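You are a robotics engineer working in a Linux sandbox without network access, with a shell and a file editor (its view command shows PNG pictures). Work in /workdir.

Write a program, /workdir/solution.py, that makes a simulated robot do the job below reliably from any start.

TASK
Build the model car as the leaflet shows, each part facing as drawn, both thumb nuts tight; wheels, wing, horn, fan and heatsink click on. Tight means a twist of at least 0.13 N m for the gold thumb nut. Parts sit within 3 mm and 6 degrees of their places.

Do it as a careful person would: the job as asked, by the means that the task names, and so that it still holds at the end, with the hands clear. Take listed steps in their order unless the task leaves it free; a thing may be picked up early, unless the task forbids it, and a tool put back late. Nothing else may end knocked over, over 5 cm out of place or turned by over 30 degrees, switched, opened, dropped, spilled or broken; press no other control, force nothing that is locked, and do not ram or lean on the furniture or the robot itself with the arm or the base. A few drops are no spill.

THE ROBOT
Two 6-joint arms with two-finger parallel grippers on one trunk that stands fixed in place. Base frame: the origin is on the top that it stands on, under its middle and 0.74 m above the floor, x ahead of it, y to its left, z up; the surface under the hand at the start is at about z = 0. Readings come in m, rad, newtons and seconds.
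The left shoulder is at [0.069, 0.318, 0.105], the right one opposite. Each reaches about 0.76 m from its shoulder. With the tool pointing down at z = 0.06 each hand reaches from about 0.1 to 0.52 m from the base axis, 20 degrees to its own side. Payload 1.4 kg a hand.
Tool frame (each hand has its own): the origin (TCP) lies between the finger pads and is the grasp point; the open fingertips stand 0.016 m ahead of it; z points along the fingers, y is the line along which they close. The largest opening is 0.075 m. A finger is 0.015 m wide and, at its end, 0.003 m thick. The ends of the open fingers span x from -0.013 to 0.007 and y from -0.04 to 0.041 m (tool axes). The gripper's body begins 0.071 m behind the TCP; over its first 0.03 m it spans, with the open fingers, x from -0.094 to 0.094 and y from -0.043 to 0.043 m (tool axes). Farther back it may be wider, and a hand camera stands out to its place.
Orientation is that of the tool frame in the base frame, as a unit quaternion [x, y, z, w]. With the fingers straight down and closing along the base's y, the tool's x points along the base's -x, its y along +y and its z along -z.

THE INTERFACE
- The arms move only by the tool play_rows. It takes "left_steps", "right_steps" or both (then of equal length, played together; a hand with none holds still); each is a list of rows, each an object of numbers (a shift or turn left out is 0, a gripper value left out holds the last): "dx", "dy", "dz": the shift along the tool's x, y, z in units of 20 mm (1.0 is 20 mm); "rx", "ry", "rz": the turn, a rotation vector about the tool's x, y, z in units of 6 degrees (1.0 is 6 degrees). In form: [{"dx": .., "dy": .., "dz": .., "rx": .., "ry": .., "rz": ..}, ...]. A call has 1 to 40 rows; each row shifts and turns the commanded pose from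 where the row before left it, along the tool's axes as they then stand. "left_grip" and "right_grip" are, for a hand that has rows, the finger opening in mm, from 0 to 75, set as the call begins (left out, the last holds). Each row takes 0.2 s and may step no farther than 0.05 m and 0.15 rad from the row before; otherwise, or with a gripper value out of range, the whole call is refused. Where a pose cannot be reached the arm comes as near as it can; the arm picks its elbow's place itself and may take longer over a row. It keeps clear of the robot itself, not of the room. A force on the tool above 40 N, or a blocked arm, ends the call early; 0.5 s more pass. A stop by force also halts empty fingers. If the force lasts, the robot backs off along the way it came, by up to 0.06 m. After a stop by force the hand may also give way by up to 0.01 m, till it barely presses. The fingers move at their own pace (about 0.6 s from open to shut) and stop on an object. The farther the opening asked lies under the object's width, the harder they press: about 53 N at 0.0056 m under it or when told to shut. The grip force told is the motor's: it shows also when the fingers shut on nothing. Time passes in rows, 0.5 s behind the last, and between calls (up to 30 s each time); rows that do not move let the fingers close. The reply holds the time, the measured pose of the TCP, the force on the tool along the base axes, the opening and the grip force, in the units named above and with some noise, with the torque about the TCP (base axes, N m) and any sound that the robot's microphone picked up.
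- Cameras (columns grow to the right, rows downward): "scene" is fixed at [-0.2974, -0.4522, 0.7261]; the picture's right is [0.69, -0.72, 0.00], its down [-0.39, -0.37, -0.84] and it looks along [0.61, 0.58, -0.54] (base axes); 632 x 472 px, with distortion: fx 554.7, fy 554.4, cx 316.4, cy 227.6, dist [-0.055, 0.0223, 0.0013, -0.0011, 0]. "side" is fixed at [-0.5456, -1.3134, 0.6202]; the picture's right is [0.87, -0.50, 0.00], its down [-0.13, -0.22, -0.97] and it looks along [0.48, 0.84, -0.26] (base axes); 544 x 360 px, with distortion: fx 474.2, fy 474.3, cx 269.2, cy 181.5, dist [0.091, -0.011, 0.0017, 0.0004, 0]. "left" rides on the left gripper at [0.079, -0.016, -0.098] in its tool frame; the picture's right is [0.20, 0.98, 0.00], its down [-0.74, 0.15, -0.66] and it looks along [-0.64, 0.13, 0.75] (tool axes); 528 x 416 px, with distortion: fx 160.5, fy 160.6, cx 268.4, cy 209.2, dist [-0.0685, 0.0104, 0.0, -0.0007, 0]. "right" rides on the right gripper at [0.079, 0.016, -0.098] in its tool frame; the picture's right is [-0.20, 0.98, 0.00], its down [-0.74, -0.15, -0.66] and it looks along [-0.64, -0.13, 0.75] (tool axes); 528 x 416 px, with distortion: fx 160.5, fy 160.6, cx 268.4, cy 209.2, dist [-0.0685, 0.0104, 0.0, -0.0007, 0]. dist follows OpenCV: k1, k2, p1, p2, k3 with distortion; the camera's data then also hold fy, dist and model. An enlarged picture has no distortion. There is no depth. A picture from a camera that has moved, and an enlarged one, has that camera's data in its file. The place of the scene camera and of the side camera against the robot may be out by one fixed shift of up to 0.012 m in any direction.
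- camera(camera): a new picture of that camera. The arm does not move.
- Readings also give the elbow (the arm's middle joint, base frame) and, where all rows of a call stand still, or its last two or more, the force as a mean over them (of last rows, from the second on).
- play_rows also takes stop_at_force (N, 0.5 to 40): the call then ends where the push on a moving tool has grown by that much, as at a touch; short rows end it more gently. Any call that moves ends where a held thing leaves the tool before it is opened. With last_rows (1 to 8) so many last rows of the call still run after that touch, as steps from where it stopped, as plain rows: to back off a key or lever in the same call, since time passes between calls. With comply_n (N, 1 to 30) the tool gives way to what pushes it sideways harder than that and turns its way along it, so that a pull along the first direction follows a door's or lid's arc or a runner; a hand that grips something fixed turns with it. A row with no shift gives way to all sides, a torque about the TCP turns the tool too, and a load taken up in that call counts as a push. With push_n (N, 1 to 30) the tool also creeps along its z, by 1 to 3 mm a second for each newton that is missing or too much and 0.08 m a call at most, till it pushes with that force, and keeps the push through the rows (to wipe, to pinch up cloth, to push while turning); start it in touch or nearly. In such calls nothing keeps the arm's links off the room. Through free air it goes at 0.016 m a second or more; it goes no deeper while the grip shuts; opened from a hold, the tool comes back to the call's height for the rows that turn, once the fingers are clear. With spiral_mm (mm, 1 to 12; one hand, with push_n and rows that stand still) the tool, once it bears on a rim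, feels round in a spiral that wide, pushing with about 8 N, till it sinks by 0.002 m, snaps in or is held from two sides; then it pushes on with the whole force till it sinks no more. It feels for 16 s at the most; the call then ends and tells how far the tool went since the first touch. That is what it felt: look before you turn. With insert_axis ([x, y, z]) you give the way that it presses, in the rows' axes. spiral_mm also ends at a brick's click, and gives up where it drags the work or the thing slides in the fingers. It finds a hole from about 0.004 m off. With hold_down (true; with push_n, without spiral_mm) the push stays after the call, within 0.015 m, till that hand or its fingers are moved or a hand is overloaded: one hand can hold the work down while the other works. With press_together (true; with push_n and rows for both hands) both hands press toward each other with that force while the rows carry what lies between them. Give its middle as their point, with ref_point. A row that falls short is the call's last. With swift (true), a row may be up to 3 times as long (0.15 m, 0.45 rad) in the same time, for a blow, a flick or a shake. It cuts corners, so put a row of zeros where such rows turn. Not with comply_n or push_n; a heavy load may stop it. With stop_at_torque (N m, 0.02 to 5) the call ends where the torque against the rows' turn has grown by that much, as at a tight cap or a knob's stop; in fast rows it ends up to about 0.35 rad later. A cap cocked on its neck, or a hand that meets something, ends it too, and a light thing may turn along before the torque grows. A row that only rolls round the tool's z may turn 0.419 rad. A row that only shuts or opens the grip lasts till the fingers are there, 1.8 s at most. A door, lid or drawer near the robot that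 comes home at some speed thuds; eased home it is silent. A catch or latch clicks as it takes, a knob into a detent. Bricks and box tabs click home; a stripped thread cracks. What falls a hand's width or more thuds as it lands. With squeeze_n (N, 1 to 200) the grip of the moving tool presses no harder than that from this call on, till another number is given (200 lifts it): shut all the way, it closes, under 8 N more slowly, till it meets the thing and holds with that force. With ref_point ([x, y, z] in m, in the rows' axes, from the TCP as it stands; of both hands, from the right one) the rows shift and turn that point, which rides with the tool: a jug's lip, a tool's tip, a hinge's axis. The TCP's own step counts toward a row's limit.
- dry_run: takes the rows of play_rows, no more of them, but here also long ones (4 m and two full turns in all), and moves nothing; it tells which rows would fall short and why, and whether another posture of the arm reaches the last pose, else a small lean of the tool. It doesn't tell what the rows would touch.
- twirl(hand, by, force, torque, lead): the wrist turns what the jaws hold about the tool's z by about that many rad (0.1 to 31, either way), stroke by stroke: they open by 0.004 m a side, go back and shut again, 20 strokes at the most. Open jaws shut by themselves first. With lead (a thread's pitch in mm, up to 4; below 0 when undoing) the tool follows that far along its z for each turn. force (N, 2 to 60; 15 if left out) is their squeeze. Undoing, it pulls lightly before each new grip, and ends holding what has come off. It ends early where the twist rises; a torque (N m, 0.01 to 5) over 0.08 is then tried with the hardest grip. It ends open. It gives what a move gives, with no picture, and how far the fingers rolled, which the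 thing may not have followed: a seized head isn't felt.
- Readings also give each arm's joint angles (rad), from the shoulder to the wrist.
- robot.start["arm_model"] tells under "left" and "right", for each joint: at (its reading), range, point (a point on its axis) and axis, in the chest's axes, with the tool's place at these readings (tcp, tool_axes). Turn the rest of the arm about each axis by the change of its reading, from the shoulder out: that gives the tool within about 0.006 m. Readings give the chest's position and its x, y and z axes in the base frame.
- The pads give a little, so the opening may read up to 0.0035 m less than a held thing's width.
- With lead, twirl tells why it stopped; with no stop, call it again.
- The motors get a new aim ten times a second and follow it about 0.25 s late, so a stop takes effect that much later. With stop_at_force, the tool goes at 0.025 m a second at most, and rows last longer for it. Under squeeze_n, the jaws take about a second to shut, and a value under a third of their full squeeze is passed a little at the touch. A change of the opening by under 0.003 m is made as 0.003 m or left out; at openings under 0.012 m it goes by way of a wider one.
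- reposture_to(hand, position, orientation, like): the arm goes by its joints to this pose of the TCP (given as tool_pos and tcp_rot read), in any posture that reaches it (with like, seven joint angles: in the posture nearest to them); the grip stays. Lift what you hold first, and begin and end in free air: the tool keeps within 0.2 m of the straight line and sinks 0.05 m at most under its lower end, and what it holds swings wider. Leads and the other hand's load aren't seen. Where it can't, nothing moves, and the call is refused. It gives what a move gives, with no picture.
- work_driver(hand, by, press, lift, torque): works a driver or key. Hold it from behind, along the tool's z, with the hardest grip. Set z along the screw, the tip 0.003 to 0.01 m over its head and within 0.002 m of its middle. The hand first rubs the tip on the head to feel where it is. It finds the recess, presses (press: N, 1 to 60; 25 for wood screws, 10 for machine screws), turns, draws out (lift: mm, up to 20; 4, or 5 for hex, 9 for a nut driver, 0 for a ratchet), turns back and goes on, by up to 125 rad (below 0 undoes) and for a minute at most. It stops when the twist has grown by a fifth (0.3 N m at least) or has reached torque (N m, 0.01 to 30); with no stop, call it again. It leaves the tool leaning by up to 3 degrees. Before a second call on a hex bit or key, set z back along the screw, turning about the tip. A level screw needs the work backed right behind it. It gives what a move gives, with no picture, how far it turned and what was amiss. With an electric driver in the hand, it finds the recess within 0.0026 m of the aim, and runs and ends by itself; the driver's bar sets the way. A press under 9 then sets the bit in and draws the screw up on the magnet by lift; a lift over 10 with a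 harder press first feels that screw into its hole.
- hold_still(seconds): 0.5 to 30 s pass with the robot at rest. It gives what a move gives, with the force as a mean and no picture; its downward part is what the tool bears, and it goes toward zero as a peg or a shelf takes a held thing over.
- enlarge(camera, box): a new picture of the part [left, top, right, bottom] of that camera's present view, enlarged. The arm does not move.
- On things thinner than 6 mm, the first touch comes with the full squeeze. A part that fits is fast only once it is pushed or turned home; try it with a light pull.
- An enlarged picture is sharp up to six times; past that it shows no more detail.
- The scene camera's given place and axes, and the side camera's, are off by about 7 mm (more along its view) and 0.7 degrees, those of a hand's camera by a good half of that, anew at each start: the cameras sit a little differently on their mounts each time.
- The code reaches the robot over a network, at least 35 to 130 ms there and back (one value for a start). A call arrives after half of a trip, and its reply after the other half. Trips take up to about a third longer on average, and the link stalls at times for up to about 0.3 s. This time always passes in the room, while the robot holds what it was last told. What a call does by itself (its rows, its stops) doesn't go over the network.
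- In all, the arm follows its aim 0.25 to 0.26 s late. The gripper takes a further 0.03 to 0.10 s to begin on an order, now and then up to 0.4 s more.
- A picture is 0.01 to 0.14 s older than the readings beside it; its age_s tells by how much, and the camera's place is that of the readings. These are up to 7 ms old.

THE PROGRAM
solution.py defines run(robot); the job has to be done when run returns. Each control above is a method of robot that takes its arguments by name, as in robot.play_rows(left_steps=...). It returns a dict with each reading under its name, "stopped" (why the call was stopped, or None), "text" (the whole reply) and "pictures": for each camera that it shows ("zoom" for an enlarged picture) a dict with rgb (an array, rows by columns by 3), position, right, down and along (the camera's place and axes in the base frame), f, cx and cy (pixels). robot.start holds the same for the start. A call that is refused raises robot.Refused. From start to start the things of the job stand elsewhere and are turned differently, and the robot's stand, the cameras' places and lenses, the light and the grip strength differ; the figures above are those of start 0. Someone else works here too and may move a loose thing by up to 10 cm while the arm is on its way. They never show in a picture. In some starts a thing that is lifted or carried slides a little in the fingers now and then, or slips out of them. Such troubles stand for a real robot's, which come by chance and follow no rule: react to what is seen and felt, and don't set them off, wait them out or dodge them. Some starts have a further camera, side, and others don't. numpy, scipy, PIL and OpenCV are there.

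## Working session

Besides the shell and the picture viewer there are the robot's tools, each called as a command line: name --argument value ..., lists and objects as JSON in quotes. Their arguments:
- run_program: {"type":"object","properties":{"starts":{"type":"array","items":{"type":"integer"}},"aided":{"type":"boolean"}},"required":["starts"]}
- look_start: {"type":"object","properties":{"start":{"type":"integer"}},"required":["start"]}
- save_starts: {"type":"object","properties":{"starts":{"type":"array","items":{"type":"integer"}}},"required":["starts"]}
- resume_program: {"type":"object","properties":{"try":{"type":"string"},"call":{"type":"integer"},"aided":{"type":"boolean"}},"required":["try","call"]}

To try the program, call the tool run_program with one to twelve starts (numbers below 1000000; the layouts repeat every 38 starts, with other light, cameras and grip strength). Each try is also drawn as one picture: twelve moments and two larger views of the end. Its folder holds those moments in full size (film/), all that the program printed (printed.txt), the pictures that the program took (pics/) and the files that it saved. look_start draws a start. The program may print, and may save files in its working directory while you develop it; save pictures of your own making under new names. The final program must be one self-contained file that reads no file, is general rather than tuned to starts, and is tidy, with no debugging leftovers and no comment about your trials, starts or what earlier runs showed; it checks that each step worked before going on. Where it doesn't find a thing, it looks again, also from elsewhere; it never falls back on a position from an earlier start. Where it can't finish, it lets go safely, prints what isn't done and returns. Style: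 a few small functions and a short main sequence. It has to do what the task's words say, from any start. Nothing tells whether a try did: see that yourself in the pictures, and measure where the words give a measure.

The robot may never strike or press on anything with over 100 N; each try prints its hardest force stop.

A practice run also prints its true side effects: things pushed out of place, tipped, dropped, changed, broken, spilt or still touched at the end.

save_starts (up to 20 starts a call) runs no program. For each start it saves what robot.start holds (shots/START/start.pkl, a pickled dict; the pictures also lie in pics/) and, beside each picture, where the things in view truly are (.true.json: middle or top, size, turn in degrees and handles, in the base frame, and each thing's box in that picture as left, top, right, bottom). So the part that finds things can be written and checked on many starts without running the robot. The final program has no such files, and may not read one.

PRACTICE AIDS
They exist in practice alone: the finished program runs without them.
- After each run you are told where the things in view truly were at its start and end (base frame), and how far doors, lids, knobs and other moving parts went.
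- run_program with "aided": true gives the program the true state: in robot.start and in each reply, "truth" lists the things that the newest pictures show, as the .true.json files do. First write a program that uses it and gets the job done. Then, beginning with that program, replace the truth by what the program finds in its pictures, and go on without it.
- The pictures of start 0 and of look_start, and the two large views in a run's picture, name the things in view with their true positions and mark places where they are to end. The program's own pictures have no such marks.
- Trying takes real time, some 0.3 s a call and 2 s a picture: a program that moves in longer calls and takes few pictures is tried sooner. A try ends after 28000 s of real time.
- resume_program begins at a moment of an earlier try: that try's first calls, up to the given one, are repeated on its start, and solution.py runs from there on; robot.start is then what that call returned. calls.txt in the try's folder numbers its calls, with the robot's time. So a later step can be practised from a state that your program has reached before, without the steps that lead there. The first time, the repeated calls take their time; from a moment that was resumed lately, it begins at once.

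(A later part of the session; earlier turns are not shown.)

```bash
cd /workdir; cat dev/src/80*
```

```text
# ---------------------------------------------------------------- choosing grasps

HARD = 14  # the cost from which a grasp is too tight to rely on
SKEWS = 0, -15, 15, -30, 30, -45, 45, 90
Hold = namedtuple("Hold", "arm pose grasp width skew way seated")  # one end of a move


def strain(q):
    """The cost of postures near the ends of the joints' ranges."""
    return 5 * np.exp((0.04 - np.minimum(q - LOWEST, HIGHEST - q)) / 0.06).sum(-1)


def hand_costs(arm, scene, tools, openings, way, wanted=True, backs=(0,)):
    """What it costs the hand to follow a way (shifts) from each of these poses, and to draw back so far; infinite where it can't."""
    costs, openings = np.where(wanted, np.zeros(tools.shape[:-2]), np.inf), np.broadcast_to(openings, tools.shape[:-2])
    for offset, back in itertools.product(along(np.array(way, float), 12), backs):
        live = np.isfinite(costs)
        if not live.any():
            break
        q = arm.joints(shift(*offset) @ tools[live] @ shift(z=-back))
        cost, fine = np.full(len(q), np.inf), ~np.isnan(q[:, 0])
        if fine.any():
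            room = arm.room(q[fine], scene, openings[live][fine])
            room = (room - np.where(np.arange(room.shape[1]) < arm.balls[:, 4].nonzero()[0].size, 0, 2)).min(1)
            cost[fine] = np.where(room > 0.5, 6 / (np.abs(room) + 0.3) + strain(q[fine]), np.inf)
        costs[live] = np.maximum(costs[live], cost)
    for tool in arm.shunned:
        far, turned = gap(tools, tool)
        costs += 25 * np.exp(-(far / 20) ** 2 - (turned / 20) ** 2)
    return costs


class Stop:
    """A pose of a part, and what each grasp costs there. The open hand comes and goes along its fingers; the part leaves or
    arrives by the best of some ways (shifts from that pose)."""

    def __init__(self, cell, arm, part, pose, ways, slack, wanted=True):
        self.arm, self.part, self.pose, self.ways = arm, part, pose, [np.array(way, float) for way in ways]
        scene, tools = cell.scene(arm, part), pose @ part.folds[:, None] @ part.grasps
        empty = hand_costs(arm, scene, tools, np.minimum(part.widths + slack, 75), ways[0][:1], wanted, (0, 11, 22, 33) if slack else (0,))
        self.table = np.array([np.maximum(empty, hand_costs(arm, scene, tools, part.widths, way, np.isfinite(empty))) + norm(way[1, :2]) / 40
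                               for way in self.ways])
        self.costs = self.table.min((0, 1))

    def hold(self, number):
        part, (way, fold) = self.part, np.unravel_index(self.table[..., number].argmin(), self.table.shape[:2])
        return Hold(self.arm, self.pose @ part.folds[fold], part.grasps[number], part.widths[number], part.skews[number], self.ways[way],
                    self.pose is part.seat)


def along(way, spacing):
    return np.concatenate([way[:1]] + [np.linspace(a, b, 2 + int(norm(b - a) / spacing))[1:] for a, b in zip(way, way[1:])])


def ways_out(cell, part):
    """The ways by which a part can be taken off the bench: straight up, or else first sideways."""
    scene, skin, ways = cell.scene(cell.arms[0], part)[1:], carry(part.pose, part.skin), []
    now = clearance(scene, skin, 0).min()

    def room(*leg):
        return clearance(scene, skin + along(np.array(leg), 5)[:, None], 0).min()

    if part.racked or room(0 * UP, 38 * UP) > min(4, now - 0.5):
        return [[0 * UP, 38 * UP]]
    for side in turn("z", rad(range(0, 360, 20)))[:, :3, 0]:
        for out in np.outer(range(10, 130, 10), side) + 2 * UP:
            if room(out - 10 * side, out) < min(2, now - 0.5):
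                break
            if room(out, out + 38 * UP) > 6:
                ways.append([0 * UP, out, out + 38 * UP])
                break
    return sorted(ways, key=lambda way: norm(way[1]))[:9]


def cheapest(part, starts, ends):
    """The best of all moves between these stops: its cost, and its two ends."""
    moves = [(start.costs + end.costs + part.awkward, start, end) for start in starts for end in ends if start.arm is end.arm]
    moves = [(costs.min(), start.hold(costs.argmin()), end.hold(costs.argmin())) for costs, start, end in moves]
    return min(moves, key=lambda move: move[0], default=(np.inf,))


def departures(cell, part):
    if part.pose[2, 3] < 6 and part.pose[2, 2] > 0.95 and not part.racked:
        part.pose = shift(*part.pose[:2, 3]) @ turn("z", np.arctan2(part.pose[1, 0], part.pose[0, 0]))
    ways = ways_out(cell, part)
    return [Stop(cell, arm, part, part.pose, ways, 8) for arm in cell.arms if ways]


def grasp_cost(cell, part):
    return min([(stop.costs + part.awkward).min() for stop in departures(cell, part)], default=np.inf)


def hemmed_in(cell, part):
    """Whether a part will be hard to get at, once the parts before it are on the car."""
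    earlier = {other: other.pose for other in cell.parts[:cell.parts.index(part)]}
    for other in earlier:
        other.pose = other.seat
    cost = grasp_cost(cell, part)
    for other in earlier:
        other.pose = earlier[other]
    return cost > HARD


def discomfort(cell, scene, skin):
    """How badly a thing would lie for the hands: too far off, too near an arm's foot, hemmed in, or under the deck."""
    reach = min(norm(skin.mean(0)[:2] - arm.base[:2, 3]) for arm in cell.arms)
    return max(0, reach - 430, 220 - reach) / 4 + 45 - clearance(scene, np.r_[skin, skin * (1, 1, 0) + DECK * UP], 0, 45.0).min()


def outlets(cell, part, *without):
    """Straight pushes along the bench after which a part lies better; the best first, each with how badly it still lies."""
    scene, skin, found = cell.scene(cell.arms[0], part, *without)[1:], carry(part.pose, part.skin), []
    least, now = min(3, clearance(scene, skin, 0).min() - 0.5), discomfort(cell, scene, skin)
    for direction in turn("z", rad(np.arange(0, 360, 15)))[:, :3, 0]:
        best = now
        for push in np.outer(range(20, 141, 20), direction):
            if clearance(scene, np.r_[skin + push - 10 * direction, skin + push], 0).min() < least:
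                break
            cost = discomfort(cell, scene, skin + push) + norm(push) / 20
            if cost < best - 3:
                best = cost
                found.append((cost, push))
    return sorted(found, key=lambda outlet: outlet[0])


def strokes(cell, part, strap):
    """Ways to push a part along the bench with the strap's edge or end: the cost, the push, the strap's last pose, and its way."""
    scene, skin = cell.scene(cell.arms[0], part, strap)[1:], carry(part.pose, part.skin)
    stances = [(8 * abs(slant) + 60 / beyond, slant, shift(-14, side * (69 - beyond)), (0, side, 0))
               for slant, side, beyond in itertools.product(rad([0, -22, 22]), (1, -1), (8, 16, 35))]
    stances.append((14, 0, shift(-74) @ turn("z", np.pi / 2), (-1, 0, 0)))
    for (cost, push), (clumsy, slant, stance, out) in itertools.product(outlets(cell, part, strap), stances):
        frame = shift(*part.middle[:2], 4) @ turn("z", np.arctan2(push[1], push[0]) + slant)
        pose = frame @ shift(carry(inv(frame), skin)[:, 0].min()) @ stance
        blade, end = carry(pose, strap.skin[strap.skin[:, 2] < 1]), push + 5 * unit(push)
        for entry in np.outer([0, 40, 80, 120], frame[:3, :3] @ out):
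            way = np.array([end, 0 * end, entry, entry + 45 * UP])
            if all(clearance(scene, blade + along(leg, 8)[:, None], 0).min() > 2 for leg in (way[2:], way[:3])):
                yield cost + clumsy + norm(entry) / 40, push, shift(*end) @ pose, way - end
                break


def plan_stroke(cell, part, strap):
    """The best stroke of the strap against a part: its cost, the push, and the strap's move from where it lies."""
    starts, best = departures(cell, strap), (np.inf,)
    for cost, push, pose, way in sorted(strokes(cell, part, strap), key=lambda stroke: stroke[0]):
        if cost + 6 > best[0]:
            break
        ends = [Stop(cell, start.arm, strap, pose, [way], 0, np.isfinite(start.costs)) for start in starts]
        effort, *move = cheapest(strap, starts, ends)
        best = min(best, (cost + effort, push, *move), key=lambda entry: entry[0])
    if np.isfinite(best[0]): log("  stroke", part.name, best[2].arm.name, best[0], "push", best[1], "entry", best[3].way[2] - best[3].way[1], "grasp", best[2].grasp[:3, 3], "along", best[3].pose[:3, 1] @ unit(best[1]))  #DEV
    return best


def fingertips(tilts, spins=(0,)):
    """Poses of the shut hand with the lowest corner of its fingertips at the origin; and how far each leans."""
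    rolls, tilts, spins = (rad(np.ravel(grid)) for grid in np.meshgrid(np.arange(0, 360, 15), tilts, spins))
    turns = turn("z", rolls) @ turn("y", np.pi + tilts) @ turn("z", spins)
    corners = np.array([3, 0, 16]) - np.array([4, 2.9, 0]) * np.sign(turns[:, 2, :3].round(3))
    distinct = (tilts > 0) | (spins == 0)
    return (turns @ shift(*-corners.T))[distinct], tilts[distinct]


def plan_drag(cell, part):
    """The best way to draw a part along under a fingertip: its cost, the push, the arm, and its first pose."""
    (tips, tilts), best = fingertips([0, 15, 30, 42, 54, 66], range(0, 360, 20)), (np.inf,)
    half, height = np.minimum(part.body.high, -part.body.low)[:2], 50 - cast([(part.body, HERE)], np.array([0, 2, 50]), -UP[None])[0][0]
    tools = shift(*part.pose[:2, 3], height + 2) @ tips
    for arm in cell.arms:
        scene = cell.scene(arm, part)
        live = np.isfinite(hand_costs(arm, scene, tools, 0, [(0, 0, 0), (0, 0, 20)]))
        for cost, push in outlets(cell, part):
            trail = -unit(push) * min(10, 1 / np.abs(unit(push) @ part.pose[:3, :2] / half).max() - 5)
            costs = cost + 12 * height / half.min() + 2 * tilts + hand_costs(arm, scene, shift(*trail) @ tools, 0, [push + 20 * UP, push, 0 * UP], live)
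            best = min(best, (costs.min(), push, arm, shift(*trail) @ tools[costs.argmin()]), key=lambda entry: entry[0])
            if cost + 3 + 12 * height / half.min() > best[0]:
                break
    if np.isfinite(best[0]): log("  drag", part.name, best[2].name, best[0], "push", best[1], "z", best[3][:3, 2])  #DEV
    return best


def plan(cell, part, aside):
    """The next move for a part: to its seat if its turn has come and that goes well with one grasp, or else to a better place."""
    starts = departures(cell, part)
    way = np.outer([part.drop, part.entry + 14], part.seat[:3, 2])
    ends = [Stop(cell, arm, part, part.seat, [way], 5, part.final) for arm in cell.arms]
    best = cheapest(part, starts, ends)
    ideal = min((end.costs + part.awkward).min() for end in ends)
    total, draw = np.inf if aside else best[0], cell.random.normal
    log("  direct", part.name, best[0], "ideal", ideal, np.array([min((s.costs + part.awkward).min() for s in starts if s.arm is a) for a in cell.arms if starts]))  #DEV
    for attempt in range(400 * np.isfinite(ideal)):
        if total < ideal + 6 + attempt / 12 and (attempt == 0 or attempt > 25):
            break
        spot = cell.mounts @ shift(draw(290, 90), cell.random.choice([-230, 0, 0, 230]) + draw(0, 90))
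        pose = spot @ turn("z", cell.random.uniform(0, 2 * np.pi)) @ shift(*-part.body.middle[:2])
        if abs(pose[0, 3] + 40) > 330 or clearance(cell.scene(cell.arms[0], part)[1:], carry(pose, part.skin), 0, 30.0).min() < 30:
            continue
        stops = [Stop(cell, arm, part, pose, [[0 * UP, 30 * UP]], 14,
                      np.isfinite([stop.costs for stop in starts + ends if stop.arm is arm]).any(0)) for arm in cell.arms]
        move = cheapest(part, starts, stops)
        if move[0] / 2 + cheapest(part, stops, ends)[0] + 3 < total:
            total, best = move[0] / 2 + cheapest(part, stops, ends)[0] + 3, move
    if not np.isfinite(total):
        raise Impasse(f"no grasp takes the {part.name} to its seat")
    log("  plan", part.name, best[1].arm.name, "total", total, "seat" if best[2].seated else best[2].pose[:2, 3], "way", best[1].way[-1], "width", best[1].width, "tilt", np.degrees(np.arccos(-best[1].grasp[2, 2])), "skew", best[1].skew * 57.3, "cost", best[0])  #DEV
    return best[1:]


def sound_plan(cell, part, aside):
    """A move at both ends of which the robot's guard lets the hand be."""
    for _ in range(6):
        start, end = plan(cell, part, aside)
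        cell.make_way(start.arm)
        barred = [hold.pose @ hold.grasp for hold in (start, end) if not hold.arm.allows(hold.pose @ hold.grasp)]
        if not barred:
            return start, end
        log("  barred")  #DEV
        start.arm.shunned += barred
    raise Trouble(f"the hands can't get at the {part.name}")
```

```bash
cd /workdir; sed -n 1,330p dev/src/90*
```

```text
# ---------------------------------------------------------------- taking and placing

CLICKING = 7, 13, 17, 21, 25, 29, 33, 36  # N
TIGHT = 0.22  # N m at the wrist: the 0.13 asked for, and the joint's own friction
Touch = namedtuple("Touch", "cost arm spot tip posture")


def look_in_rack(cell, arm, part):
    """A thin rod shows too little of its distance, so its rack is found first."""
    picture = arm.picture(part.slot[:3, 3] + 0.6 * part.body.middle, 80)
    others = [entry for entry in cell.view(arm) if entry[0] is not ROD_RACK]
    cell.rod_rack, _, share = fit(picture, ROD_RACK, cell.rod_rack, spread(3, 3, 1, 0.3, 0.3, 0.6), others, (4, 2, 1))
    log("  rack", share, carry(cell.rod_rack, [part.slot[:3, 3]])[0] - part.slot[:3, 3])  #DEV
    return picture, [cell.rod_rack @ part.slot @ turn("x", lean) for lean in rad([0, 3])], spread(0.4, 0.4, 0.2, 2, 2, 0.1)


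def look_at(cell, arm, part):
    """Finds a part anew in a close picture. Tells whether it did."""
    if outside(part.middle[None], CHASSIS.low, CHASSIS.high)[0] < 50:
        cell.sight(arm, arm.picture(part.middle * (0.6, 0.9, 1), 130))
    if part.racked and part.thin:
        picture, guesses, doubt = look_in_rack(cell, arm, part)
    else:
        picture, doubt = arm.picture(part.middle, part.frame), spread(3, 3, 2, 0.4, 0.4, 3)
        guesses = [part.pose] + [pose for _, pose in search(picture, part.body, [part.pose], 10, cell.view(arm, part))]
    others = cell.view(arm, part)
    bare_bench(picture, others)
    fits = [fit(picture, part.body, guess, doubt, others, (3, 2, 1)) for guess in guesses]
    found = [(share * likeness(picture, part, pose, others), pose) for pose, _, share in fits]
    if not part.racked:
        found.append(recognise(picture, part, part.middle, 10, others, -0.03))
    match, pose = max(found, key=lambda entry: entry[0])
    log("  look", part.name, np.array([f[0] for f in found]), step_of(inv(part.pose) @ pose) * DEG, "at", step_of(pose) * DEG); show("look " + part.name, picture, part.body, pose, others)  #DEV
    shown = showing(picture, part, part.pose, others)[2]
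    if match > 0.2 * min(1, 0.4 + shown) and shown > 0.15:
        part.pose = min(pose @ part.folds, key=lambda folded: gap(folded, part.pose)[1])
        return True
    if shown > 0.5 and not part.racked:
        part.lose(part.middle)
        raise Trouble(f"the {part.name} is not where it was")
    return False


def look_in_hand(cell, arm, doubt, picture=None):
    """Finds how the hand holds its load; if that isn't as it was, the load may have slid between the fingers.
    Gives the share of its edges that were found."""
    part, into_part = arm.load, adjoint(arm.grasp)
    picture = picture or arm.picture(carry(arm.tool @ inv(arm.grasp), [part.body.middle])[0], part.frame)
    tool, others = picture.pose @ inv(arm.mount), cell.view(arm, part)

    def trial(slip, doubt):
        return fit(picture, part.body, tool @ slip @ inv(arm.grasp), into_part @ doubt @ into_part.T, others, (4, 2, 1))[::2]

    pose, share = trial(HERE, doubt)
    for needed, reaches, angles, askew in (0.6, (-4, 0, 4), (-10, 0, 10), 0.5), (0.33, (-9, 0, 9), (-40, -22, 0, 22, 40), 4):
        if share < needed:
            slips = [shift(x, 0, z) @ turn("y", rad(angle)) for x in reaches for z in (*reaches, 2 * reaches[2]) for angle in angles]
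            slid = max((trial(slip, spread(3, 0.3, 3, askew, 6, askew)) for slip in slips), key=lambda result: result[1])
            log("  slid?", share, slid[1], step_of(inv(tool) @ slid[0] @ arm.grasp) * DEG)  #DEV
            pose, share = slid if slid[1] > max(0.45, share + 0.15) else (pose, share)
    if arm.felt:
        ray = (pose - picture.pose)[:3, 3]
        pose = shift(*arm.felt * unit(ray) - ray) @ pose
    log("  in hand", share, step_of(inv(tool) @ pose @ arm.grasp) * DEG); show("hand " + part.name, picture, part.body, pose, others)  #DEV
    if share > 0.3:
        arm.grasp = inv(pose) @ tool
    return share


def reach_round(cell, part, hold):
    """Puts the open fingers round a part, with two looks at it on the way. Tells whether it was seen."""
    arm, part.pose, backs, tool = hold.arm, hold.pose, shift(z=-np.arange(0, 34, 3)), hold.pose @ hold.grasp

    def room(scene, opening):
        return arm.room(arm.joints(part.pose @ hold.grasp @ backs, -0.02), scene, opening).min(1)

    def look():
        seen = look_at(cell, arm, part)
        if max(gap(part.pose, hold.pose)) > 14 or not room(cell.scene(arm, part)[1:], opening).min() > -0.5:
            log("  moved", np.array(gap(part.pose, hold.pose)), room(cell.scene(arm, part)[1:], opening).min())  #DEV
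            raise Trouble(f"the {part.name} doesn't lie as it seemed to")
        return seen

    opening = max(np.minimum(hold.width + np.array([24, 18, 13, 8]), 75), key=lambda wide: min(4, room(cell.scene(arm, part)[1:], wide).min()))
    clear = np.min([room([(part.body, part.pose)], max(0, hold.width + more)) for more in (-12, -4, 4)], 0) > 4
    near = hold.grasp @ backs[np.argmax(clear) if clear.any() else -1]
    cell.approach(arm, tool @ backs[-1], -tool[:3, 2], opening)
    seen = look()
    arm.ease(part.pose @ near)
    seen |= look()
    arm.settle(part.pose @ near, 1.2, 4, tool[:3, 2])
    arm.ease(part.pose @ hold.grasp)
    return seen


def check_hold(cell, arm, hold):
    """Makes sure that the load is in the hand about as planned; one taken askew may have turned any way."""
    part, pose = arm.load, arm.tool @ inv(arm.grasp)
    if hold.skew and pose[2, 3] < 10:
        middle = carry(pose, [part.body.middle])[0]
        picture, others = arm.picture(middle, part.frame + 8), cell.view(arm, part)
        bare_bench(picture, others)
        match, found = recognise(picture, part, middle, 14, others)
        log("  askew", match, step_of(inv(pose) @ found) * DEG if match else "", hold.skew * 57.3); show("askew", picture, part.body if match else None, found, others)  #DEV
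        arm.grasp = inv(found) @ arm.tool if match > 0.2 else arm.grasp
    share = look_in_hand(cell, arm, spread(1.5, 0.5, 1.5, 0.7, 2, 0.7))
    far, turned = gap(arm.grasp, hold.grasp)
    if 0 < share < 0.2 or (not hold.skew and (far > 11 or turned > 20)):
        arm.shunned.append(hold.pose @ hold.grasp)
        raise Trouble(f"the {part.name} sits badly in the fingers")


def pick(cell, part, hold):
    """Takes a part off the bench. The closing fingers square it up and bring it to their middle."""
    arm, seen = hold.arm, reach_round(cell, part, hold)
    opening = arm.opening
    arm.grip(0)
    log("  gripped", arm.width, "of", hold.width, "opening", opening, (arm.tool - part.pose @ hold.grasp)[:3, 3])  #DEV
    if not (part.widths.min() if hold.skew else hold.width) - 4 < arm.width < hold.width + 2:
        arm.grip(opening)
        arm.shunned.append(hold.pose @ hold.grasp)
        if not (seen and part.racked):
            part.lose(part.middle)
        raise Trouble(f"the fingers missed the {part.name}")
    arm.grasp = hold.grasp @ motion(step_of(inv(part.pose @ hold.grasp) @ arm.tool) * (1, 0, 1, 0, 1, 0))
    arm.load, arm.held, arm.felt, part.placed, start = part, arm.width, None, False, arm.tool
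    for offset in hold.way[1:-1]:
        arm.ease(shift(*offset) @ start)
    if hold.skew or len(hold.way) > 2:
        check_hold(cell, arm, hold)
    arm.slide(shift(*hold.way[-1]) @ start)
    check_hold(cell, arm, hold)


def creep(arm, direction, force, **options):
    """Creeps along a direction of the world till the tool pushes with that force."""
    ahead = links(arm.line(shift(*direction) @ arm.tool, 10)[-1])[3]
    axis = unit((inv(arm.command) @ (ahead - links(arm.posture)[3]))[:3, 3])
    before = arm.tool  #DEV
    arm.play([solve(arm.command)] * 3, push_n=force, insert_axis=list(axis), **options)
    log("  crept", force, options, "moved", (arm.tool - before)[:3, 3], "F", arm.reply[arm.name + "_contact_force"])  #DEV


def press(arm, point, direction, forces):
    """Presses with one force after the other, till something snaps in or the hand slips away; then eases off."""
    start = arm.tool
    for force in forces:
        ran, moved = arm.bear(point, force * direction), (arm.tool - start)[:3, 3]
        log("  bore", force, "moved", moved, gap(arm.tool, start)[1], "F", arm.reply[arm.name + "_contact_force"])  #DEV
        if arm.snapped or not ran or moved @ direction > 6 + 0.25 * force or norm(np.cross(moved, direction)) > 3 + 0.2 * force:
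            break
    while force > 8:
        force = max(4, force - 12)
        arm.bear(point, force * direction)


def measure(cell, arm, target):
    """Looks at the load and the car in one picture; tells how the load lies off a pose."""
    if gap(arm.command, arm.reading)[0] > 3 or norm(arm.reply[arm.name + "_contact_force"]) > 7:
        arm.restate(arm.reading)
    picture = arm.picture(target[:3, 3] + target[:3, 2] * arm.load.entry, 70)
    cell.sight(arm, picture)
    look_in_hand(cell, arm, spread(0.7, 0.3, 0.7, 0.5, 1, 0.5), picture)
    return step_of(inv(target) @ arm.tool @ inv(arm.grasp))


def look_from_aside(cell, arm, part):
    """Takes the camera to where it sees a part from another side."""
    point = np.r_[part.middle[:2], carry(part.pose, part.body.corners)[:, 2].max() + 1]

    def bearing(q):
        return unit((arm.frames(q)[3] @ arm.mount)[:3, 3] - point)

    before = bearing(arm.q)
    cell.withdraw(arm, UP)
    views = [q for q, seen in cell.viewpoints(arm, point[None], (110, 190), 0) if seen[0]]
    for q in sorted(views, key=lambda q: 10 * max(0.6, bearing(q) @ before) + norm(q - arm.q))[:3]:
        with suppress(Trouble):
            return cell.travel(arm, q)


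def match_views(part, views, pose, doubt):
    """Fits a part to several pictures. Gives how well it then matches them all, its pose, and the share of its edges found."""
    for picture, others in views:
        pose, told, _ = fit(picture, part.body, pose, doubt, others, (3, 2, 1))
        doubt = inv(inv(doubt) + told)
    shares = [fit(picture, part.body, pose, JITTER, others, (1,))[2] for picture, others in views]
    return sum(share * (0.05 + likeness(picture, part, pose, others)) for share, (picture, others) in zip(shares, views)), pose, max(shares)


def inspect(cell, arm, part, height):
    """Finds how a part that has been let go lies off its seat; from a second side too, unless it is down to that height."""
    views, seat = [], min(part.seat @ part.folds, key=lambda folded: gap(folded, part.pose)[1])
    trials = [(guess, spread(0.7, 0.7, 3, 2, 2, 2), 1) for guess in (part.pose, seat, seat @ shift(z=part.entry / 2))]
    trials += [(seat, spread(0.7, 0.7, 0.7, 1, 1, 1.5), 1.1)] * (part.fastening != "thread")
    for again in False, True:
        if again:
            look_from_aside(cell, arm, part)
        picture = arm.picture(part.middle, 70)
        cell.sight(arm, picture)
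        views.insert(0, (picture, cell.view(arm, part)))
        bare_bench(*views[0])
        results = [(benefit, *match_views(part, views, guess, doubt)) for guess, doubt, benefit in trials]
        _, _, pose, share = max(results, key=lambda result: result[0] * result[1])
        off = step_of(inv(seat) @ pose)
        log("  INSPECT", part.name, np.array([f[1] for f in results]), share, off * DEG); show("seated " + part.name, picture, part.body, pose, views[0][1])  #DEV
        if share > 0.25 and norm(off[:2]) < 2.5 and off[2] < height and norm(off[3:5]) < rad(10 if part.fastening else 4):
            break
    if share < 0.25:
        part.lose(part.middle)
        raise Trouble(f"the {part.name} is not on its seat")
    part.pose = pose
    return off


def bring(cell, arm, target, rise):
    cell.withdraw(arm, (0, 0, 1))
    cell.approach(arm, shift(*rise) @ target @ arm.grasp, unit(rise))


def let_go(arm, opening):
    part, arm.load = arm.load, None
    part.pose = arm.tool @ inv(arm.grasp)
    arm.grip(opening)
    arm.restate(arm.reading)


def set_down(cell, hold):
    """Puts the load on the bench."""
    arm, rise = hold.arm, hold.way[-1] - hold.way[-2]
    target = shift(*hold.way[-2]) @ (hold.pose @ hold.grasp @ inv(arm.grasp) if hold.skew else hold.pose)
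    bring(cell, arm, target, rise)
    arm.slide(shift(z=4) @ target @ arm.grasp)
    creep(arm, -UP, 3)
    let_go(arm, arm.width + 12)
    cell.back_off(arm)


def line_up(cell, arm, target):
    """Brings the load by sight to just short of where it meets the car."""
    for height, within in (arm.load.entry + 6, 1.5), (arm.load.entry + 2, 0.5):
        measure(cell, arm, target)
        arm.slide(target @ shift(z=height) @ arm.grasp, 5)
        arm.settle(target @ shift(z=height) @ arm.grasp, within, free=target[:3, 2])


def feel_depth(cell, arm, target):
    """A picture tells well in which direction the load lies, but not how far off. So it is set on the brim of its seat,
    where its height is known."""
    part, arm.felt = arm.load, None
    for side in 4, -4:
        brim = shift(*side * unit(arm.tool[:3, 1] * (1, 1, 0))) @ target
        line_up(cell, arm, brim)
        arm.slide(brim @ shift(z=part.entry - 5) @ arm.grasp, 2)
        press(arm, brim[:3, 3], -UP, [3])
        off = measure(cell, arm, target)
        ray = (arm.tool @ inv(arm.grasp) - arm.tool @ arm.mount)[:3, 3]
        further = (part.entry - off[2]) / min(-0.1, unit(ray)[2])
        log("  felt", off[:3], "further", further, "ray", unit(ray))  #DEV
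        arm.restate(arm.reading)
        arm.slide(shift(z=part.entry + 7 - off[2]) @ arm.tool, 4)
        if abs(part.entry - off[2]) < 4.5:
            arm.felt = norm(ray) + further if unit(ray)[2] < -0.35 else None
            return


def engage(cell, arm, target):
    """Lines the load up over its seat and lowers it till it has entered."""
    part, up = arm.load, target[:3, 2]
    for attempt in range(3):
        if attempt >= part.sighted:
            feel_depth(cell, arm, target)
        line_up(cell, arm, target)
        log("  aligned", step_of(inv(target) @ arm.tool @ inv(arm.grasp)) * DEG)  #DEV
        arm.slide(target @ shift(z=part.entry - 1.5) @ arm.grasp, 2)
        arm.settle(target @ shift(z=part.entry - 1.5) @ arm.grasp, 0.7, 3, up)
        log("  entering", step_of(inv(target) @ arm.tool @ inv(arm.grasp)) * DEG)  #DEV
        arm.slide(target @ shift(z=max(part.entry - 7, part.drop - 1)) @ arm.grasp, 2)
        for forces in [5], [7, 10], None:
            if forces:
                press(arm, target[:3, 3], -up, forces)
            else:
                creep(arm, -up, 5, spiral_mm=3)
            off = measure(cell, arm, target)
            log("  pushed", off * DEG)  #DEV
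            if arm.snapped or (off[2] < part.caught and norm(off[:2]) < (2.6 if arm.felt else 4)):
                return
            if norm(off[:2]) > 4:
                break
        arm.restate(arm.reading)
        arm.slide(shift(*up * (part.entry + 8 - off[2])) @ arm.tool)
    raise Trouble(f"the {part.name} doesn't enter its seat")


def touches(cell, arms, spots):
    """The ways to bring shut fingertips onto these spots, each a pose with z pointing out of a surface; the best first."""
    (tips, tilts), choices = fingertips(range(0, 80, 15), range(0, 360, 30)), []
    for arm, spot in itertools.product(arms, spots):
        postures = arm.joints(spot @ shift(z=[[4], [10], [20]]) @ tips)
        fine = ~np.isnan(postures).any((0, 2))
        rooms = arm.room(postures[:, fine], cell.scene(arm), 0)
        rooms[..., HAND_BALLS[:, 2].clip(0).nonzero()[0]] += 6
        for room, q, tilt, tip in zip(rooms.min((0, 2)), postures[0, fine], tilts[fine], tips[fine]):
            choices += [Touch(4 * tilt + 15 / room + strain(q) + (arm is not cell.busy), arm, spot, tip, q)] if room > 1.5 else []
    return sorted(choices, key=lambda choice: choice.cost)


def touch(cell, choices):
    """Brings shut fingertips to just over a spot, in the first of these ways. Gives the arm."""
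    if not choices:
        raise Trouble("the hands can't get at a place to press")
    _, arm, spot, tip, _ = choices[0]
    log("  touch", arm.name, spot[:3, 3], np.degrees(np.arccos(-tip[2, 2])), choices[0].cost)  #DEV
    cell.approach(arm, spot @ shift(z=12) @ tip, spot[:3, 2], 0)
    cell.sight(arm, arm.picture(spot[:3, 3], 90))
    arm.slide(spot @ shift(z=6) @ tip, 4)
    arm.settle(spot @ shift(z=6) @ tip, 1, 4, spot[:3, 2])
    return arm


def counterholds(cell, spot):
    """The ways for the left hand to hold the front of the car down that leave the right one room to get at a spot."""
    (left, right), found = cell.arms, []
    choices = touches(cell, [left], [shift(-25, 80, DECK), shift(0, 140, DECK), shift(-28, 25, DECK + 28), shift(31, 14, DECK + 17)])
    others = touches(cell, [right], [spot])[:60]
    for choice in choices[:300] if others else ():
        rooms = right.room(np.array([other.posture for other in others]), list(zip(LIMBS, left.frames(choice.posture))), 0).min(1)
        if rooms.max() > 4:
            found.append(choice._replace(cost=choice.cost + min(other.cost + 40 / room for other, room in zip(others, rooms) if room > 4)))
    return sorted(found, key=lambda choice: choice.cost)
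```

```bash
cd /workdir; sed -n 331,640p dev/src/90*
```

```text
def lift_off(cell, arm, up):
    arm.restate(arm.reading)
    arm.slide(shift(*15 * up) @ arm.tool)
    cell.withdraw(arm, up)


def fingertip(arm):
    return carry(arm.tool, [(3.5, 0, 16)])[0]


def poke(cell, part):
    """Presses a part home with a fingertip; behind the stand, the left hand keeps the car from tipping. Tells whether it clicked."""
    (left, right), up = cell.arms, part.seat[:3, 2]
    spot, tipping = part.seat @ shift(z=2.5 if part.name == "wing" else part.body.high[2]), part.seat[1, 3] < STAND_END and part.fastening
    cell.withdraw(cell.busy, up)
    if tipping:
        left.holding = touch(cell, counterholds(cell, spot)).q
        for force in 4, 10, 20:
            left.bear(fingertip(left), -force * UP)
    try:
        arm = touch(cell, touches(cell, [right] if tipping else cell.arms, [spot]))
        arm.slide(shift(*-5 * up) @ arm.tool, 3)
        press(arm, fingertip(arm), -up, CLICKING if part.fastening else (5, 10))
        lift_off(cell, arm, up)
    finally:
        if tipping:
            left.bear(fingertip(left), -8 * UP)
            lift_off(cell, left, UP)
            left.holding = left.q
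            with suppress(Trouble):
                cell.travel(right, HOME)
            left.holding, cell.busy = None, left
    return arm.snapped


def pinch_pose(cell, part):
    """The arm and the pose for a pinch: the outer finger slants so that its tip, not its blade, meets the wheel."""
    out, choices = part.seat[0, 2], []
    grids = np.meshgrid(rad(np.arange(-90, 91, 3)), rad([90, -90]), rad([13, 10, 7, 4, 1]), [-2.5, 0, 2.5])
    leans, flips, slants, asides = (np.ravel(grid) for grid in grids)
    tools = (shift(out * 47, part.seat[1, 3], AXLE) @ turn("x", leans) @ shift(z=3.8) @ turn("y", np.pi + out * slants)
             @ shift(-24.5 * out) @ turn("z", flips) @ shift(asides - 3, 0, -16))
    for arm in cell.arms:
        postures = arm.joints(tools @ shift(z=[[-2], [-12], [-24]]))
        fine = ~np.isnan(postures).any((0, 2))
        rooms = arm.room(postures[:, fine], cell.scene(arm), 56).min((0, 2))
        costs = tools[fine, 2, 2] + 4 / np.maximum(rooms, 0.01) + strain(postures[0, fine]) + np.abs(asides[fine]) / 4 + 60 * (slants[fine] - rad(10)) ** 2
        choices += [(cost + (arm is not cell.busy), arm, tool) for cost, tool in zip(costs, tools[fine]) if cost < 20]
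    if not choices:
        raise Trouble("the hands can't get round the wheel")
    _, arm, tool = min(choices, key=lambda choice: choice[0])
    log("  pinch", arm.name, len(choices), _, tool[:3, 2], np.degrees(arm.joints(tool)))  #DEV
    return arm, tool


def pinch(cell, part):
    """Squeezes a wheel home between one finger on its hub and the other behind the axle's mount. Tells whether it clicked."""
    cell.withdraw(cell.busy, part.seat[:3, 2])
    arm, tool = pinch_pose(cell, part)
    cell.approach(arm, tool @ shift(z=-24), -tool[:3, 2], 56)
    for height in 24, 10:
        cell.sight(arm, arm.picture(part.seat[:3, 3], 120))
        arm.slide(tool @ shift(z=-height), 6)
        arm.settle(tool @ shift(z=-height), 0.8, 4, tool[:3, 2])
    arm.slide(tool @ shift(z=1.5), 3)
    arm.settle(tool, 0.8, 2, (0, 0, 0))
    log("  at", (arm.tool - tool)[:3, 3]); show("pinch", arm.picture(part.seat[:3, 3], 70))  #DEV
    arm.grip(0)
    log("  pinched", arm.width, (arm.tool - tool)[:3, 3], arm.reply[arm.name + "_grasp_force"]); show("pinch", arm.picture(part.seat[:3, 3], 70))  #DEV
    arm.grip(56)
    arm.slide(tool @ shift(z=-24))
    cell.withdraw(arm, -tool[:3, 2])
    return arm.snapped


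def ring(cell, arm, part, height):
    """Postures that turn the hand clockwise round a nut that far over its seat, as far as the wrist goes."""
    postures = arm.joints(part.seat @ turn("z", -rad(np.arange(0, 720, 6))) @ shift(z=height + 19) @ turn("y", np.pi) @ shift(-1))
    fine = np.abs(postures[:, 5]) < rad(108)
    fine[fine] = arm.room(postures[fine], cell.scene(arm, part)[2:], 30).min(1) > 0
    run = max(np.split(np.arange(len(fine)), np.flatnonzero(np.diff(fine)) + 1), key=lambda run: fine[run].sum())
    return postures[run[fine[run]]]


def wind_back(arm, postures):
    nearest = np.abs(postures[:, 5] - arm.q[5]).argmin()
    arm.slide(arm.frames(postures[nearest])[3])
    arm.play(postures[nearest::-1])


def screw(cell, part):
    """Runs a nut down with light strokes, then turns it with a firm grip till the wrist bears well over the twist asked for."""
    height = (inv(part.seat) @ part.pose)[2, 3]
    arm = max(cell.arms, key=lambda arm: min(len(ring(cell, arm, part, level)) for level in (0, height)) + 7 * (arm is cell.busy))

    def arc(height):
        postures = ring(cell, arm, part, height)
        if len(postures) < 8:
            raise Trouble("there is no room to turn the thumb nut")
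        return postures

    cell.withdraw(cell.busy, UP)
    cell.approach(arm, arm.frames(arc(height)[0])[3], UP, 31)
    for stroke in range(22):
        postures = arc(height)
        wind_back(arm, postures)
        arm.settle(arm.frames(postures[0])[3], 0.7, 3)
        height, twists = inspect(cell, arm, part, 15)[2], []
        firm = height < 0.45 or stroke > 12
        postures = arc(height - (0.3 if height < 5 else 3))
        arm.grip(0, squeeze_n=50 if firm else 20)
        for chunk in postures[1:, None] if firm else [postures[1:]]:
            ran = arm.play(chunk)
            twists.append(-np.dot(arm.reply[arm.name + "_ft_torque"], arm.reading[:3, 2]))
            if not ran or sum(twists[-4:]) / 4 > TIGHT or norm((arm.tool - part.seat)[:2, 3]) > 5:
                break
        log("  stroke", stroke, firm, np.array(twists), arm.width)  #DEV
        arm.restate(arm.reading)
        arm.grip(31, squeeze_n=200)
        tight = firm and sum(twists[-4:]) / 4 > TIGHT
        if tight:
            break
    lift_off(cell, arm, UP)
    return tight


def mount(cell, hold):
    """Puts the load on its seat, and clicks it in if that can be done without letting go. Behind the stand the push
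    slants toward it, lest the car tips."""
    arm, part, target = hold.arm, hold.arm.load, hold.pose
    bring(cell, arm, target, hold.way[-1])
    checkpoint(cell, "over " + part.name)  #DEV
    engage(cell, arm, target)
    if part.fastening == "click" and not arm.snapped:
        overhang = max(0, STAND_END - target[1, 3])
        press(arm, target[:3, 3], unit(np.array([0, overhang / 150, -1])), CLICKING[:4] if overhang else CLICKING)
    let_go(arm, arm.width + 7)
    part.placed, part.fast = True, arm.snapped
    cell.withdraw(arm, -arm.tool[:3, 2])
    checkpoint(cell, "placed " + part.name)  #DEV


def secure(cell, part):
    """Checks a part that has been put on its seat; presses, pinches or screws it home if it isn't yet."""
    height = part.entry if part.fastening else 6 if part.thin else 2.3
    off = np.zeros(6) if part.fast else inspect(cell, cell.busy, part, height)
    astray, tilt = norm(off[:2]), np.degrees(norm(off[3:5]))
    if astray > 3.5 or off[2] > part.entry + 1.5 or tilt > 14:
        part.placed = False
        raise Trouble(f"the {part.name} has missed its seat")
    if part.fast or (not part.fastening and off[2] < height and tilt < 4.5):
        part.fitted, part.pose = True, min(part.seat @ part.folds, key=lambda folded: gap(folded, part.pose)[1])
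        cell.withdraw(cell.busy, part.seat[:3, 2])
        log("FITTED", part.name)  #DEV
    else:
        part.fast = dict(thread=screw, pinch=pinch).get(part.fastening, poke)(cell, part)


def move(cell, part, aside):
    """Carries a part to its seat or to a better place; if that fails twice, back to where it lay."""
    start, end = sound_plan(cell, part, aside)
    pick(cell, part, start)
    for hold in end, end, start:
        try:
            return mount(cell, hold) if hold.seated else set_down(cell, hold)
        except Trouble as trouble:
            if not hold.arm.load or hold is start:
                raise
            log("TROUBLE", trouble); checkpoint(cell, "trouble")  #DEV
            print(trouble)
            hold.arm.shunned.append(hold.pose @ hold.grasp)


def drag(cell, part, push, arm, tool):
    """Presses lightly on a part with shut fingers and draws it along the bench."""
    cell.approach(arm, shift(z=20) @ tool, UP, 0)
    before = part.middle
    look_at(cell, arm, part)
    if norm(part.middle - before) > 12:
        raise Trouble(f"the {part.name} has been moved")
    tool, force = shift(*part.middle - before) @ tool, 2 * unit(push) - 5 * UP
    arm.slide(shift(z=2) @ tool, 5)
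    arm.settle(shift(z=2) @ tool, 1, 4)
    arm.slide(shift(z=-7) @ arm.tool, 2)
    arm.bear(fingertip(arm), -5 * UP)
    log("  pressed", (arm.tool - tool)[:3, 3]); show("drag", arm.picture(part.middle, 60))  #DEV
    arm.play([arm.loaded(q, (3.5, 0, 16), force) for q in arm.line(shift(*push) @ arm.tool, 4)])
    log("  dragged", (arm.tool - tool)[:3, 3], push); show("drag", arm.picture(part.middle + push, 60))  #DEV
    part.pose = shift(*(arm.tool - tool)[:2, 3]) @ part.pose
    arm.bear(fingertip(arm), -2 * UP)
    lift_off(cell, arm, UP)


def rake(cell, part, push, start, end):
    """Pushes a part along the bench with the edge of the strap, and puts the strap back."""
    arm, target = start.arm, end.pose
    cell.make_way(arm)
    pick(cell, cell.strap, start)
    try:
        bring(cell, arm, shift(*end.way[-2]) @ target, end.way[-1] - end.way[-2])
        cell.sight(arm, arm.picture(part.middle, 130))
        for k, offset in enumerate([*end.way[-2::-1], *end.way[1:]]):
            arm.slide(shift(*offset) @ target @ arm.grasp, 6)
            if k < 2:
                arm.settle(shift(*offset) @ target @ arm.grasp, 1.5, 3, (0, 0, 0))
            if k < 3: log("  rake", k, step_of(inv(shift(*offset) @ target) @ arm.tool @ inv(arm.grasp)) * DEG); show("rake", arm.picture(part.middle, 110), cell.strap.body, arm.tool @ inv(arm.grasp), cell.view(arm, cell.strap))  #DEV
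        part.pose = shift(*push) @ part.pose
    finally:
        if arm.load:
            set_down(cell, start)


def dislodge(cell, part, aside):
    """Shifts a part that is hard to get at: by a grasp askew, under a fingertip, or with the strap."""
    part.find_grasps(SKEWS if len(part.folds) < 5 else [0], 6)
    try:
        cost, shoves = grasp_cost(cell, part), []
        if cost > HARD + 6 and part.pose[2, 3] == 0:
            shoves = [(drag, *plan_drag(cell, part))] + ([] if cell.strap.placed else [(rake, *plan_stroke(cell, part, cell.strap))])
        shove, effort, *details = min(shoves, key=lambda entry: entry[1], default=(None, np.inf))
        log("  dislodge", part.name, cost, effort)  #DEV
        if effort >= 2 * cost:
            return move(cell, part, aside)
        shove(cell, part, *details)
        part.lose(part.middle)
    finally:
        part.find_grasps([0], 12)


def recover(cell):
    """Lowers what the hand still holds till it rests on something, lets go, and draws back."""
    arm, part = cell.busy, cell.busy.load
    if part:
        with suppress(Trouble):
            tools = shift(z=-np.arange(0, 400, 3)) @ arm.tool
            rooms = arm.room(arm.joints(tools, -0.02), cell.scene(arm), arm.width, arm.cargo()).min(1)
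            arm.slide(tools[np.argmin(rooms > 3)])
            creep(arm, -UP, 3)
    if arm.load:
        let_go(arm, arm.width + 12)
    with suppress(Trouble):
        cell.back_off(arm)
    if part and part.pose is not None and not part.racked:
        part.lose(part.middle)


def persist(cell, part, aside):
    """Takes the steps that a part needs, one after the other, till it is seen or heard to be fitted; or, ahead of its
    turn, till it lies within easy reach."""
    patience = 9 if aside else 20
    while patience > 0 and not part.fitted:
        try:
            patience -= 1
            if part.pose is None:
                survey(cell, [part], part.lost_at)
            if part.placed:
                secure(cell, part)
            elif not part.racked and hemmed_in(cell, part):
                checkpoint(cell, "hard " + part.name)  #DEV
                dislodge(cell, part, aside)
            elif aside:
                return
            else:
                move(cell, part, aside)
        except Trouble as trouble:
            log("TROUBLE", trouble); checkpoint(cell, "trouble")  #DEV
            print(trouble)
            patience -= 8 * isinstance(trouble, Impasse)
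            recover(cell)


def install(cell, part):
    """Fits a part. Before the car is begun, and before the strap goes onto it, moves aside what would be hard to get at later."""
    if part in (cell.parts[0], cell.strap):
        for later in cell.parts:
            if later.slot is None and not later.fitted and (later.pose is not None or part is cell.strap):
                persist(cell, later, True)
    for arm in cell.arms:
        arm.allow_for_play()
        arm.snapped = False
    persist(cell, part, False)
    checkpoint(cell, "done " + part.name)  #DEV
    return part.fitted


def run(robot):
    cell = Cell(robot)
    try:
        get_bearings(cell)
        survey(cell, cell.parts)
        checkpoint(cell, "survey")  #DEV
        for part in cell.parts:
            if not install(cell, part):
                break
    except Trouble as trouble:
        print(trouble)
    for arm in cell.arms:
        cell.make_way(arm)
    missing = [part.name for part in cell.parts if not part.fitted]
    print("Not fitted: " + ", ".join(missing) if missing else "The car is built.")
```

```bash
cd /workdir; cat dev/at dev/lg dev/full; echo; cat solution.py; cat dev/devrun.py; cat dev/mv; ls runs/046_start145 | grep -v "^v" | head -80 | tr '\n' ' '
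```

```text
#!/bin/bash
# at run from to : log lines between these calls
d=$(ls -d /workdir/runs/*$1* | tail -1)
awk -v a=$2 -v b=$3 '{n=substr($1,2)+0} n>=a && n<=b' $d/log.txt | grep -v "${X:-suspect\|\] view \|sight \|direct \|CMP}" | sed 's/  */ /g; s/\[ /[/g; s/ t[0-9]* c[0-9]*\]/]/; s/; the commanded pose.*\] F/ F/' | cut -c1-${W:-140} | head -${N:-50}
#!/bin/bash
# lg [run] : log without the survey noise; X = more to leave out, N = lines, W = width
d=${1:-$(ls -d /workdir/runs/* | tail -1)}; [ -d "$d" ] || d=$(ls -d /workdir/runs/*$1* | tail -1)
grep -v "suspect\|\] view \|sight \|direct \|CMP\|${X:-in hand\|look }" $d/log.txt | sed 's/  */ /g; s/\[ /[/g; s/ t[0-9]* c[0-9]*\]/]/' | cut -c1-${W:-150} | sed -n "${F:-1},\$p" | head -${N:-60}
#!/bin/bash
# freezes the present build for a batch and writes a wrapper that runs it whole
cd /workdir; python3 dev/build.py; d=/tmp/frozen/$(date +%H%M%S); mkdir -p $d; cp dev/car.py dev/devrun.py $d; sed -i "s#sys.path.insert(0,'/workdir/dev')#sys.path.append('/workdir/dev')#" $d/devrun.py
cat > solution.py <<F
import sys; sys.path.insert(0,'$d')
from devrun import *
def run(robot): guard(full,robot)
F

import sys; sys.path.insert(0,'/tmp/frozen/015411')
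from devrun import *
def run(robot): guard(full,robot)
"""Dev harness: counts calls, saves and restores checkpoints."""
import sys, pickle, traceback, os
sys.path.insert(0,'/workdir/dev')
import car
from car import *
car.print=lambda *a:None
import time; T0=time.time(); LIMIT=4500
class Proxy:
    def __init__(s, robot): s._r=robot; s.start=robot.start; s.Refused=robot.Refused
    def __getattr__(s, k):
        if k.startswith('_'): raise AttributeError(k)
        f=getattr(s._r,k)
        def g(**a):
            DEVS['calls']+=1
            if time.time()-T0>LIMIT: log('TIMEOUT'); raise SystemExit
            return f(**a)
        return g
    def __reduce__(s): return (type(None),())
def resume(robot, run, call):
    import glob
    f=glob.glob(f'/workdir/runs/{run}/ck{call:04d}_*.pkl')[0]
    cell=pickle.load(open(f,'rb')); cell.robot=Proxy(robot); DEVS['calls']=call
    refresh(cell)
    for a in cell.arms:
        a.robot=cell.robot; old=a.tool; a.take(robot.start)
    return cell
def guard(f,*a):
    try: return f(*a)
    except Exception: log('CRASH',traceback.format_exc())
    except SystemExit:
        if f.__name__ in('install','recover'): raise
def startno(): return int(os.getcwd().split('start')[-1].split('_')[0])
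def compare(cell):
    from mock import truth
    T=truth(startno())
    for p in cell.parts:
        if p.slot is not None: continue
        c=[t for t in T if t.name==p.name and t.pose is not None]
        if p.pose is None: log('CMP',p.name,'MISSING',[t.pose[:2,3] for t in c]); continue
        if not c: log('CMP',p.name,'no truth',p.pose[:3,3]); continue
        t=min(c,key=lambda t:norm(t.middle-p.middle)); log('CMP',p.name,p.middle-t.middle,gap(p.pose@p.folds,t.pose)[1].min())
def offline(run, tag):
    import glob
    f=sorted(glob.glob(f'/workdir/runs/*{run}*/ck*{tag}*.pkl'))[-1]; DEVS['save']=False
    cell=pickle.load(open(f,'rb')); refresh(cell); return cell
def refresh(cell):
    cell.strap=cell.parts[9]; cell.__dict__.setdefault('bench',HERE)
    for a in cell.arms:
        a.__dict__.setdefault('felt',None)
        if a.holding is False: a.holding=None
    for p,n in zip(cell.parts,kit()):
        for k,v in n.__dict__.items():
            if k not in p.__dict__ or k not in ('pose','fitted','placed','fast','lost_at','dropped'): setattr(p,k,v)
def why(cell,arm,part,pose,way,slack=8,top=6,wanted=None):
    G=(pose@part.folds[:,None]@part.grasps); W=np.broadcast_to(part.widths,G.shape[:2]); m=np.ones(G.shape[:2],bool)&(True if wanted is None else wanted); G=G[m]; W=np.minimum(W[m]+slack,75)
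    Q=np.array([arm.joints(shift(*o)@G) for o in along(np.array(way,float),12)]); ok=~np.isnan(Q[...,0]).any(0); print(arm.name,'reachable at 0:',(~np.isnan(Q[0,:,0])).sum(),'all way:',ok.sum(),'of',len(G))
    if not ok.any(): return
    sc=cell.scene(arm,part); Q=Q[:,ok]; G=G[ok]; W=W[ok]; R=np.array([arm.room(q,sc,W) for q in Q]); nf=arm.balls[:,4].nonzero()[0].size; R[...,nf:]-=3; best=R.min((0,2))
    names={id(TABLE):'TABLE',id(CHASSIS):'CHASSIS',id(RACKS):'RACKS',id(ROD_RACK):'ROD_RACK',id(ROOM):'ROOM',id(TRUNK):'TRUNK',id(FOOT):'FOOT'}
    for i in np.argsort(-best)[:top]:
        k,b=np.unravel_index(R[:,i].argmin(),R[:,i].shape); r=[arm.room(Q[k,i],[e],W[i])[b] for e in sc]; e=sc[np.argmin(r)]
        print('  room',best[i].round(1),'tilt',np.degrees(np.arccos(-G[i,2,2])).round(),'step',k,'ball',b,'finger' if b<nf else arm.balls[b,:3] if b<len(arm.balls) else 'arm',('SELF' if arm.room(Q[k,i],[],W[i])[b]<=min(r) else names.get(id(e[0]),getattr(e[0],'name','other'))),np.degrees(Q[k,i]).round(),'own',arm.room(Q[0,i],[(part.body,pose)],W[i]).min().round(1))
def jac(q):
    T=links(q)[3]; J=np.zeros((6,6))
    for i in range(6):
        d=np.zeros(6); d[i]=1e-5; U=links(q+d)[3]
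        J[:3,i]=(U-T)[:3,3]/1e-5/1000; J[3:,i]=Rotation.from_matrix(U[:3,:3]@T[:3,:3].T).as_rotvec()/1e-5
    return J
def tell(arm,tag=''):
    W=np.r_[arm.reply[arm.name+'_contact_force'],arm.reply[arm.name+'_ft_torque']]; e=solve(arm.command)-arm.q; tau=-jac(arm.q).T@W
    log(tag,'W',W,'e',e*1000,'tau',tau,'K',np.round(tau/e),'tool',arm.tool[:3,3],arm.reply.get('heard'))
def full(robot,first=0,cell=None):
    if cell is None:
        cell=Cell(Proxy(robot)); get_bearings(cell); checkpoint(cell,'bearings')
        try: survey(cell,cell.parts)
        except Trouble as t: log('TROUBLE',t)
        compare(cell); checkpoint(cell,'survey')
    bad=0
    for p in cell.parts[first:]:
        if not p.fitted and not guard(install,cell,p):
            log('GIVEUP',p.name); bad+=1
            if bad>1 or p.name in('battery','strap'): break
            guard(recover,cell)
            for q in cell.parts:
                if (p.name,q.name) in (('servo','horn'),('speed controller','fan'),('motor','heatsink')): q.fitted=True
            p.fitted=True
    for arm in cell.arms: cell.make_way(arm)
    log('END',sum(p.fitted for p in cell.parts),'bad',bad,[p.name for p in cell.parts if not p.fitted][:1])
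def prepass(robot):
    cell=Cell(Proxy(robot)); get_bearings(cell); checkpoint(cell,'bearings')
    try: survey(cell,cell.parts)
    except Trouble as t: log('TROUBLE',t)
    compare(cell); checkpoint(cell,'survey')
    for p in cell.parts:
        if p.slot is None: persist(cell,p,True)
    log('END',[p.name for p in cell.parts if p.slot is None and (p.pose is None or hemmed_in(cell,p))])
#!/bin/bash
# mv run cols scale n n n ... : montage of numbered pictures
d=$(ls -d /workdir/runs/*$1* | tail -1); c=$2; s=$3; shift 3; f=""
for n in "$@"; do f="$f $(ls $d/v$(printf %03d $n)_*.jpg)"; done
python3 /workdir/dev/mont.py /tmp/a.png $c $s $f
calls.txt ck0050_bearings.pkl ck0139_hard_receiver.pkl ck0139_survey.pkl ck0172_hard_thumb_nut.pkl ck0172_trouble.pkl ck0188_over_servo.pkl ck0205_placed_servo.pkl ck0207_done_servo.pkl ck0226_over_receiver.pkl ck0245_placed_receiver.pkl ck0246_done_receiver.pkl ck0271_over_speed_controller.pkl ck0297_placed_speed_controller.pkl ck0298_done_speed_controller.pkl ck0314_over_motor.pkl ck0334_placed_motor.pkl ck0335_done_motor.pkl ck0353_over_battery.pkl ck0377_placed_battery.pkl ck0378_done_battery.pkl ck0398_over_fan.pkl ck0422_placed_fan.pkl ck0423_done_fan.pkl ck0475_over_horn.pkl ck0520_placed_horn.pkl ck0521_done_horn.pkl ck0540_over_heatsink.pkl ck0567_done_heatsink.pkl ck0567_placed_heatsink.pkl ck0630_over_bumper.pkl ck0648_placed_bumper.pkl ck0649_done_bumper.pkl ck0649_hard_thumb_nut.pkl ck0691_hard_thumb_nut.pkl ck0743_over_strap.pkl ck0767_placed_strap.pkl ck0768_done_strap.pkl ck0827_over_thumb_nut.pkl ck0840_placed_thumb_nut.pkl ck1175_over_thumb_nut.pkl ck1196_placed_thumb_nut.pkl ck1200_trouble.pkl ck1416_trouble.pkl ck1500_trouble.pkl ck1694_done_thumb_nut.pkl ck1694_trouble.pkl film film.png log.txt pics printed.txt solution.py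 trace.pkl 
```

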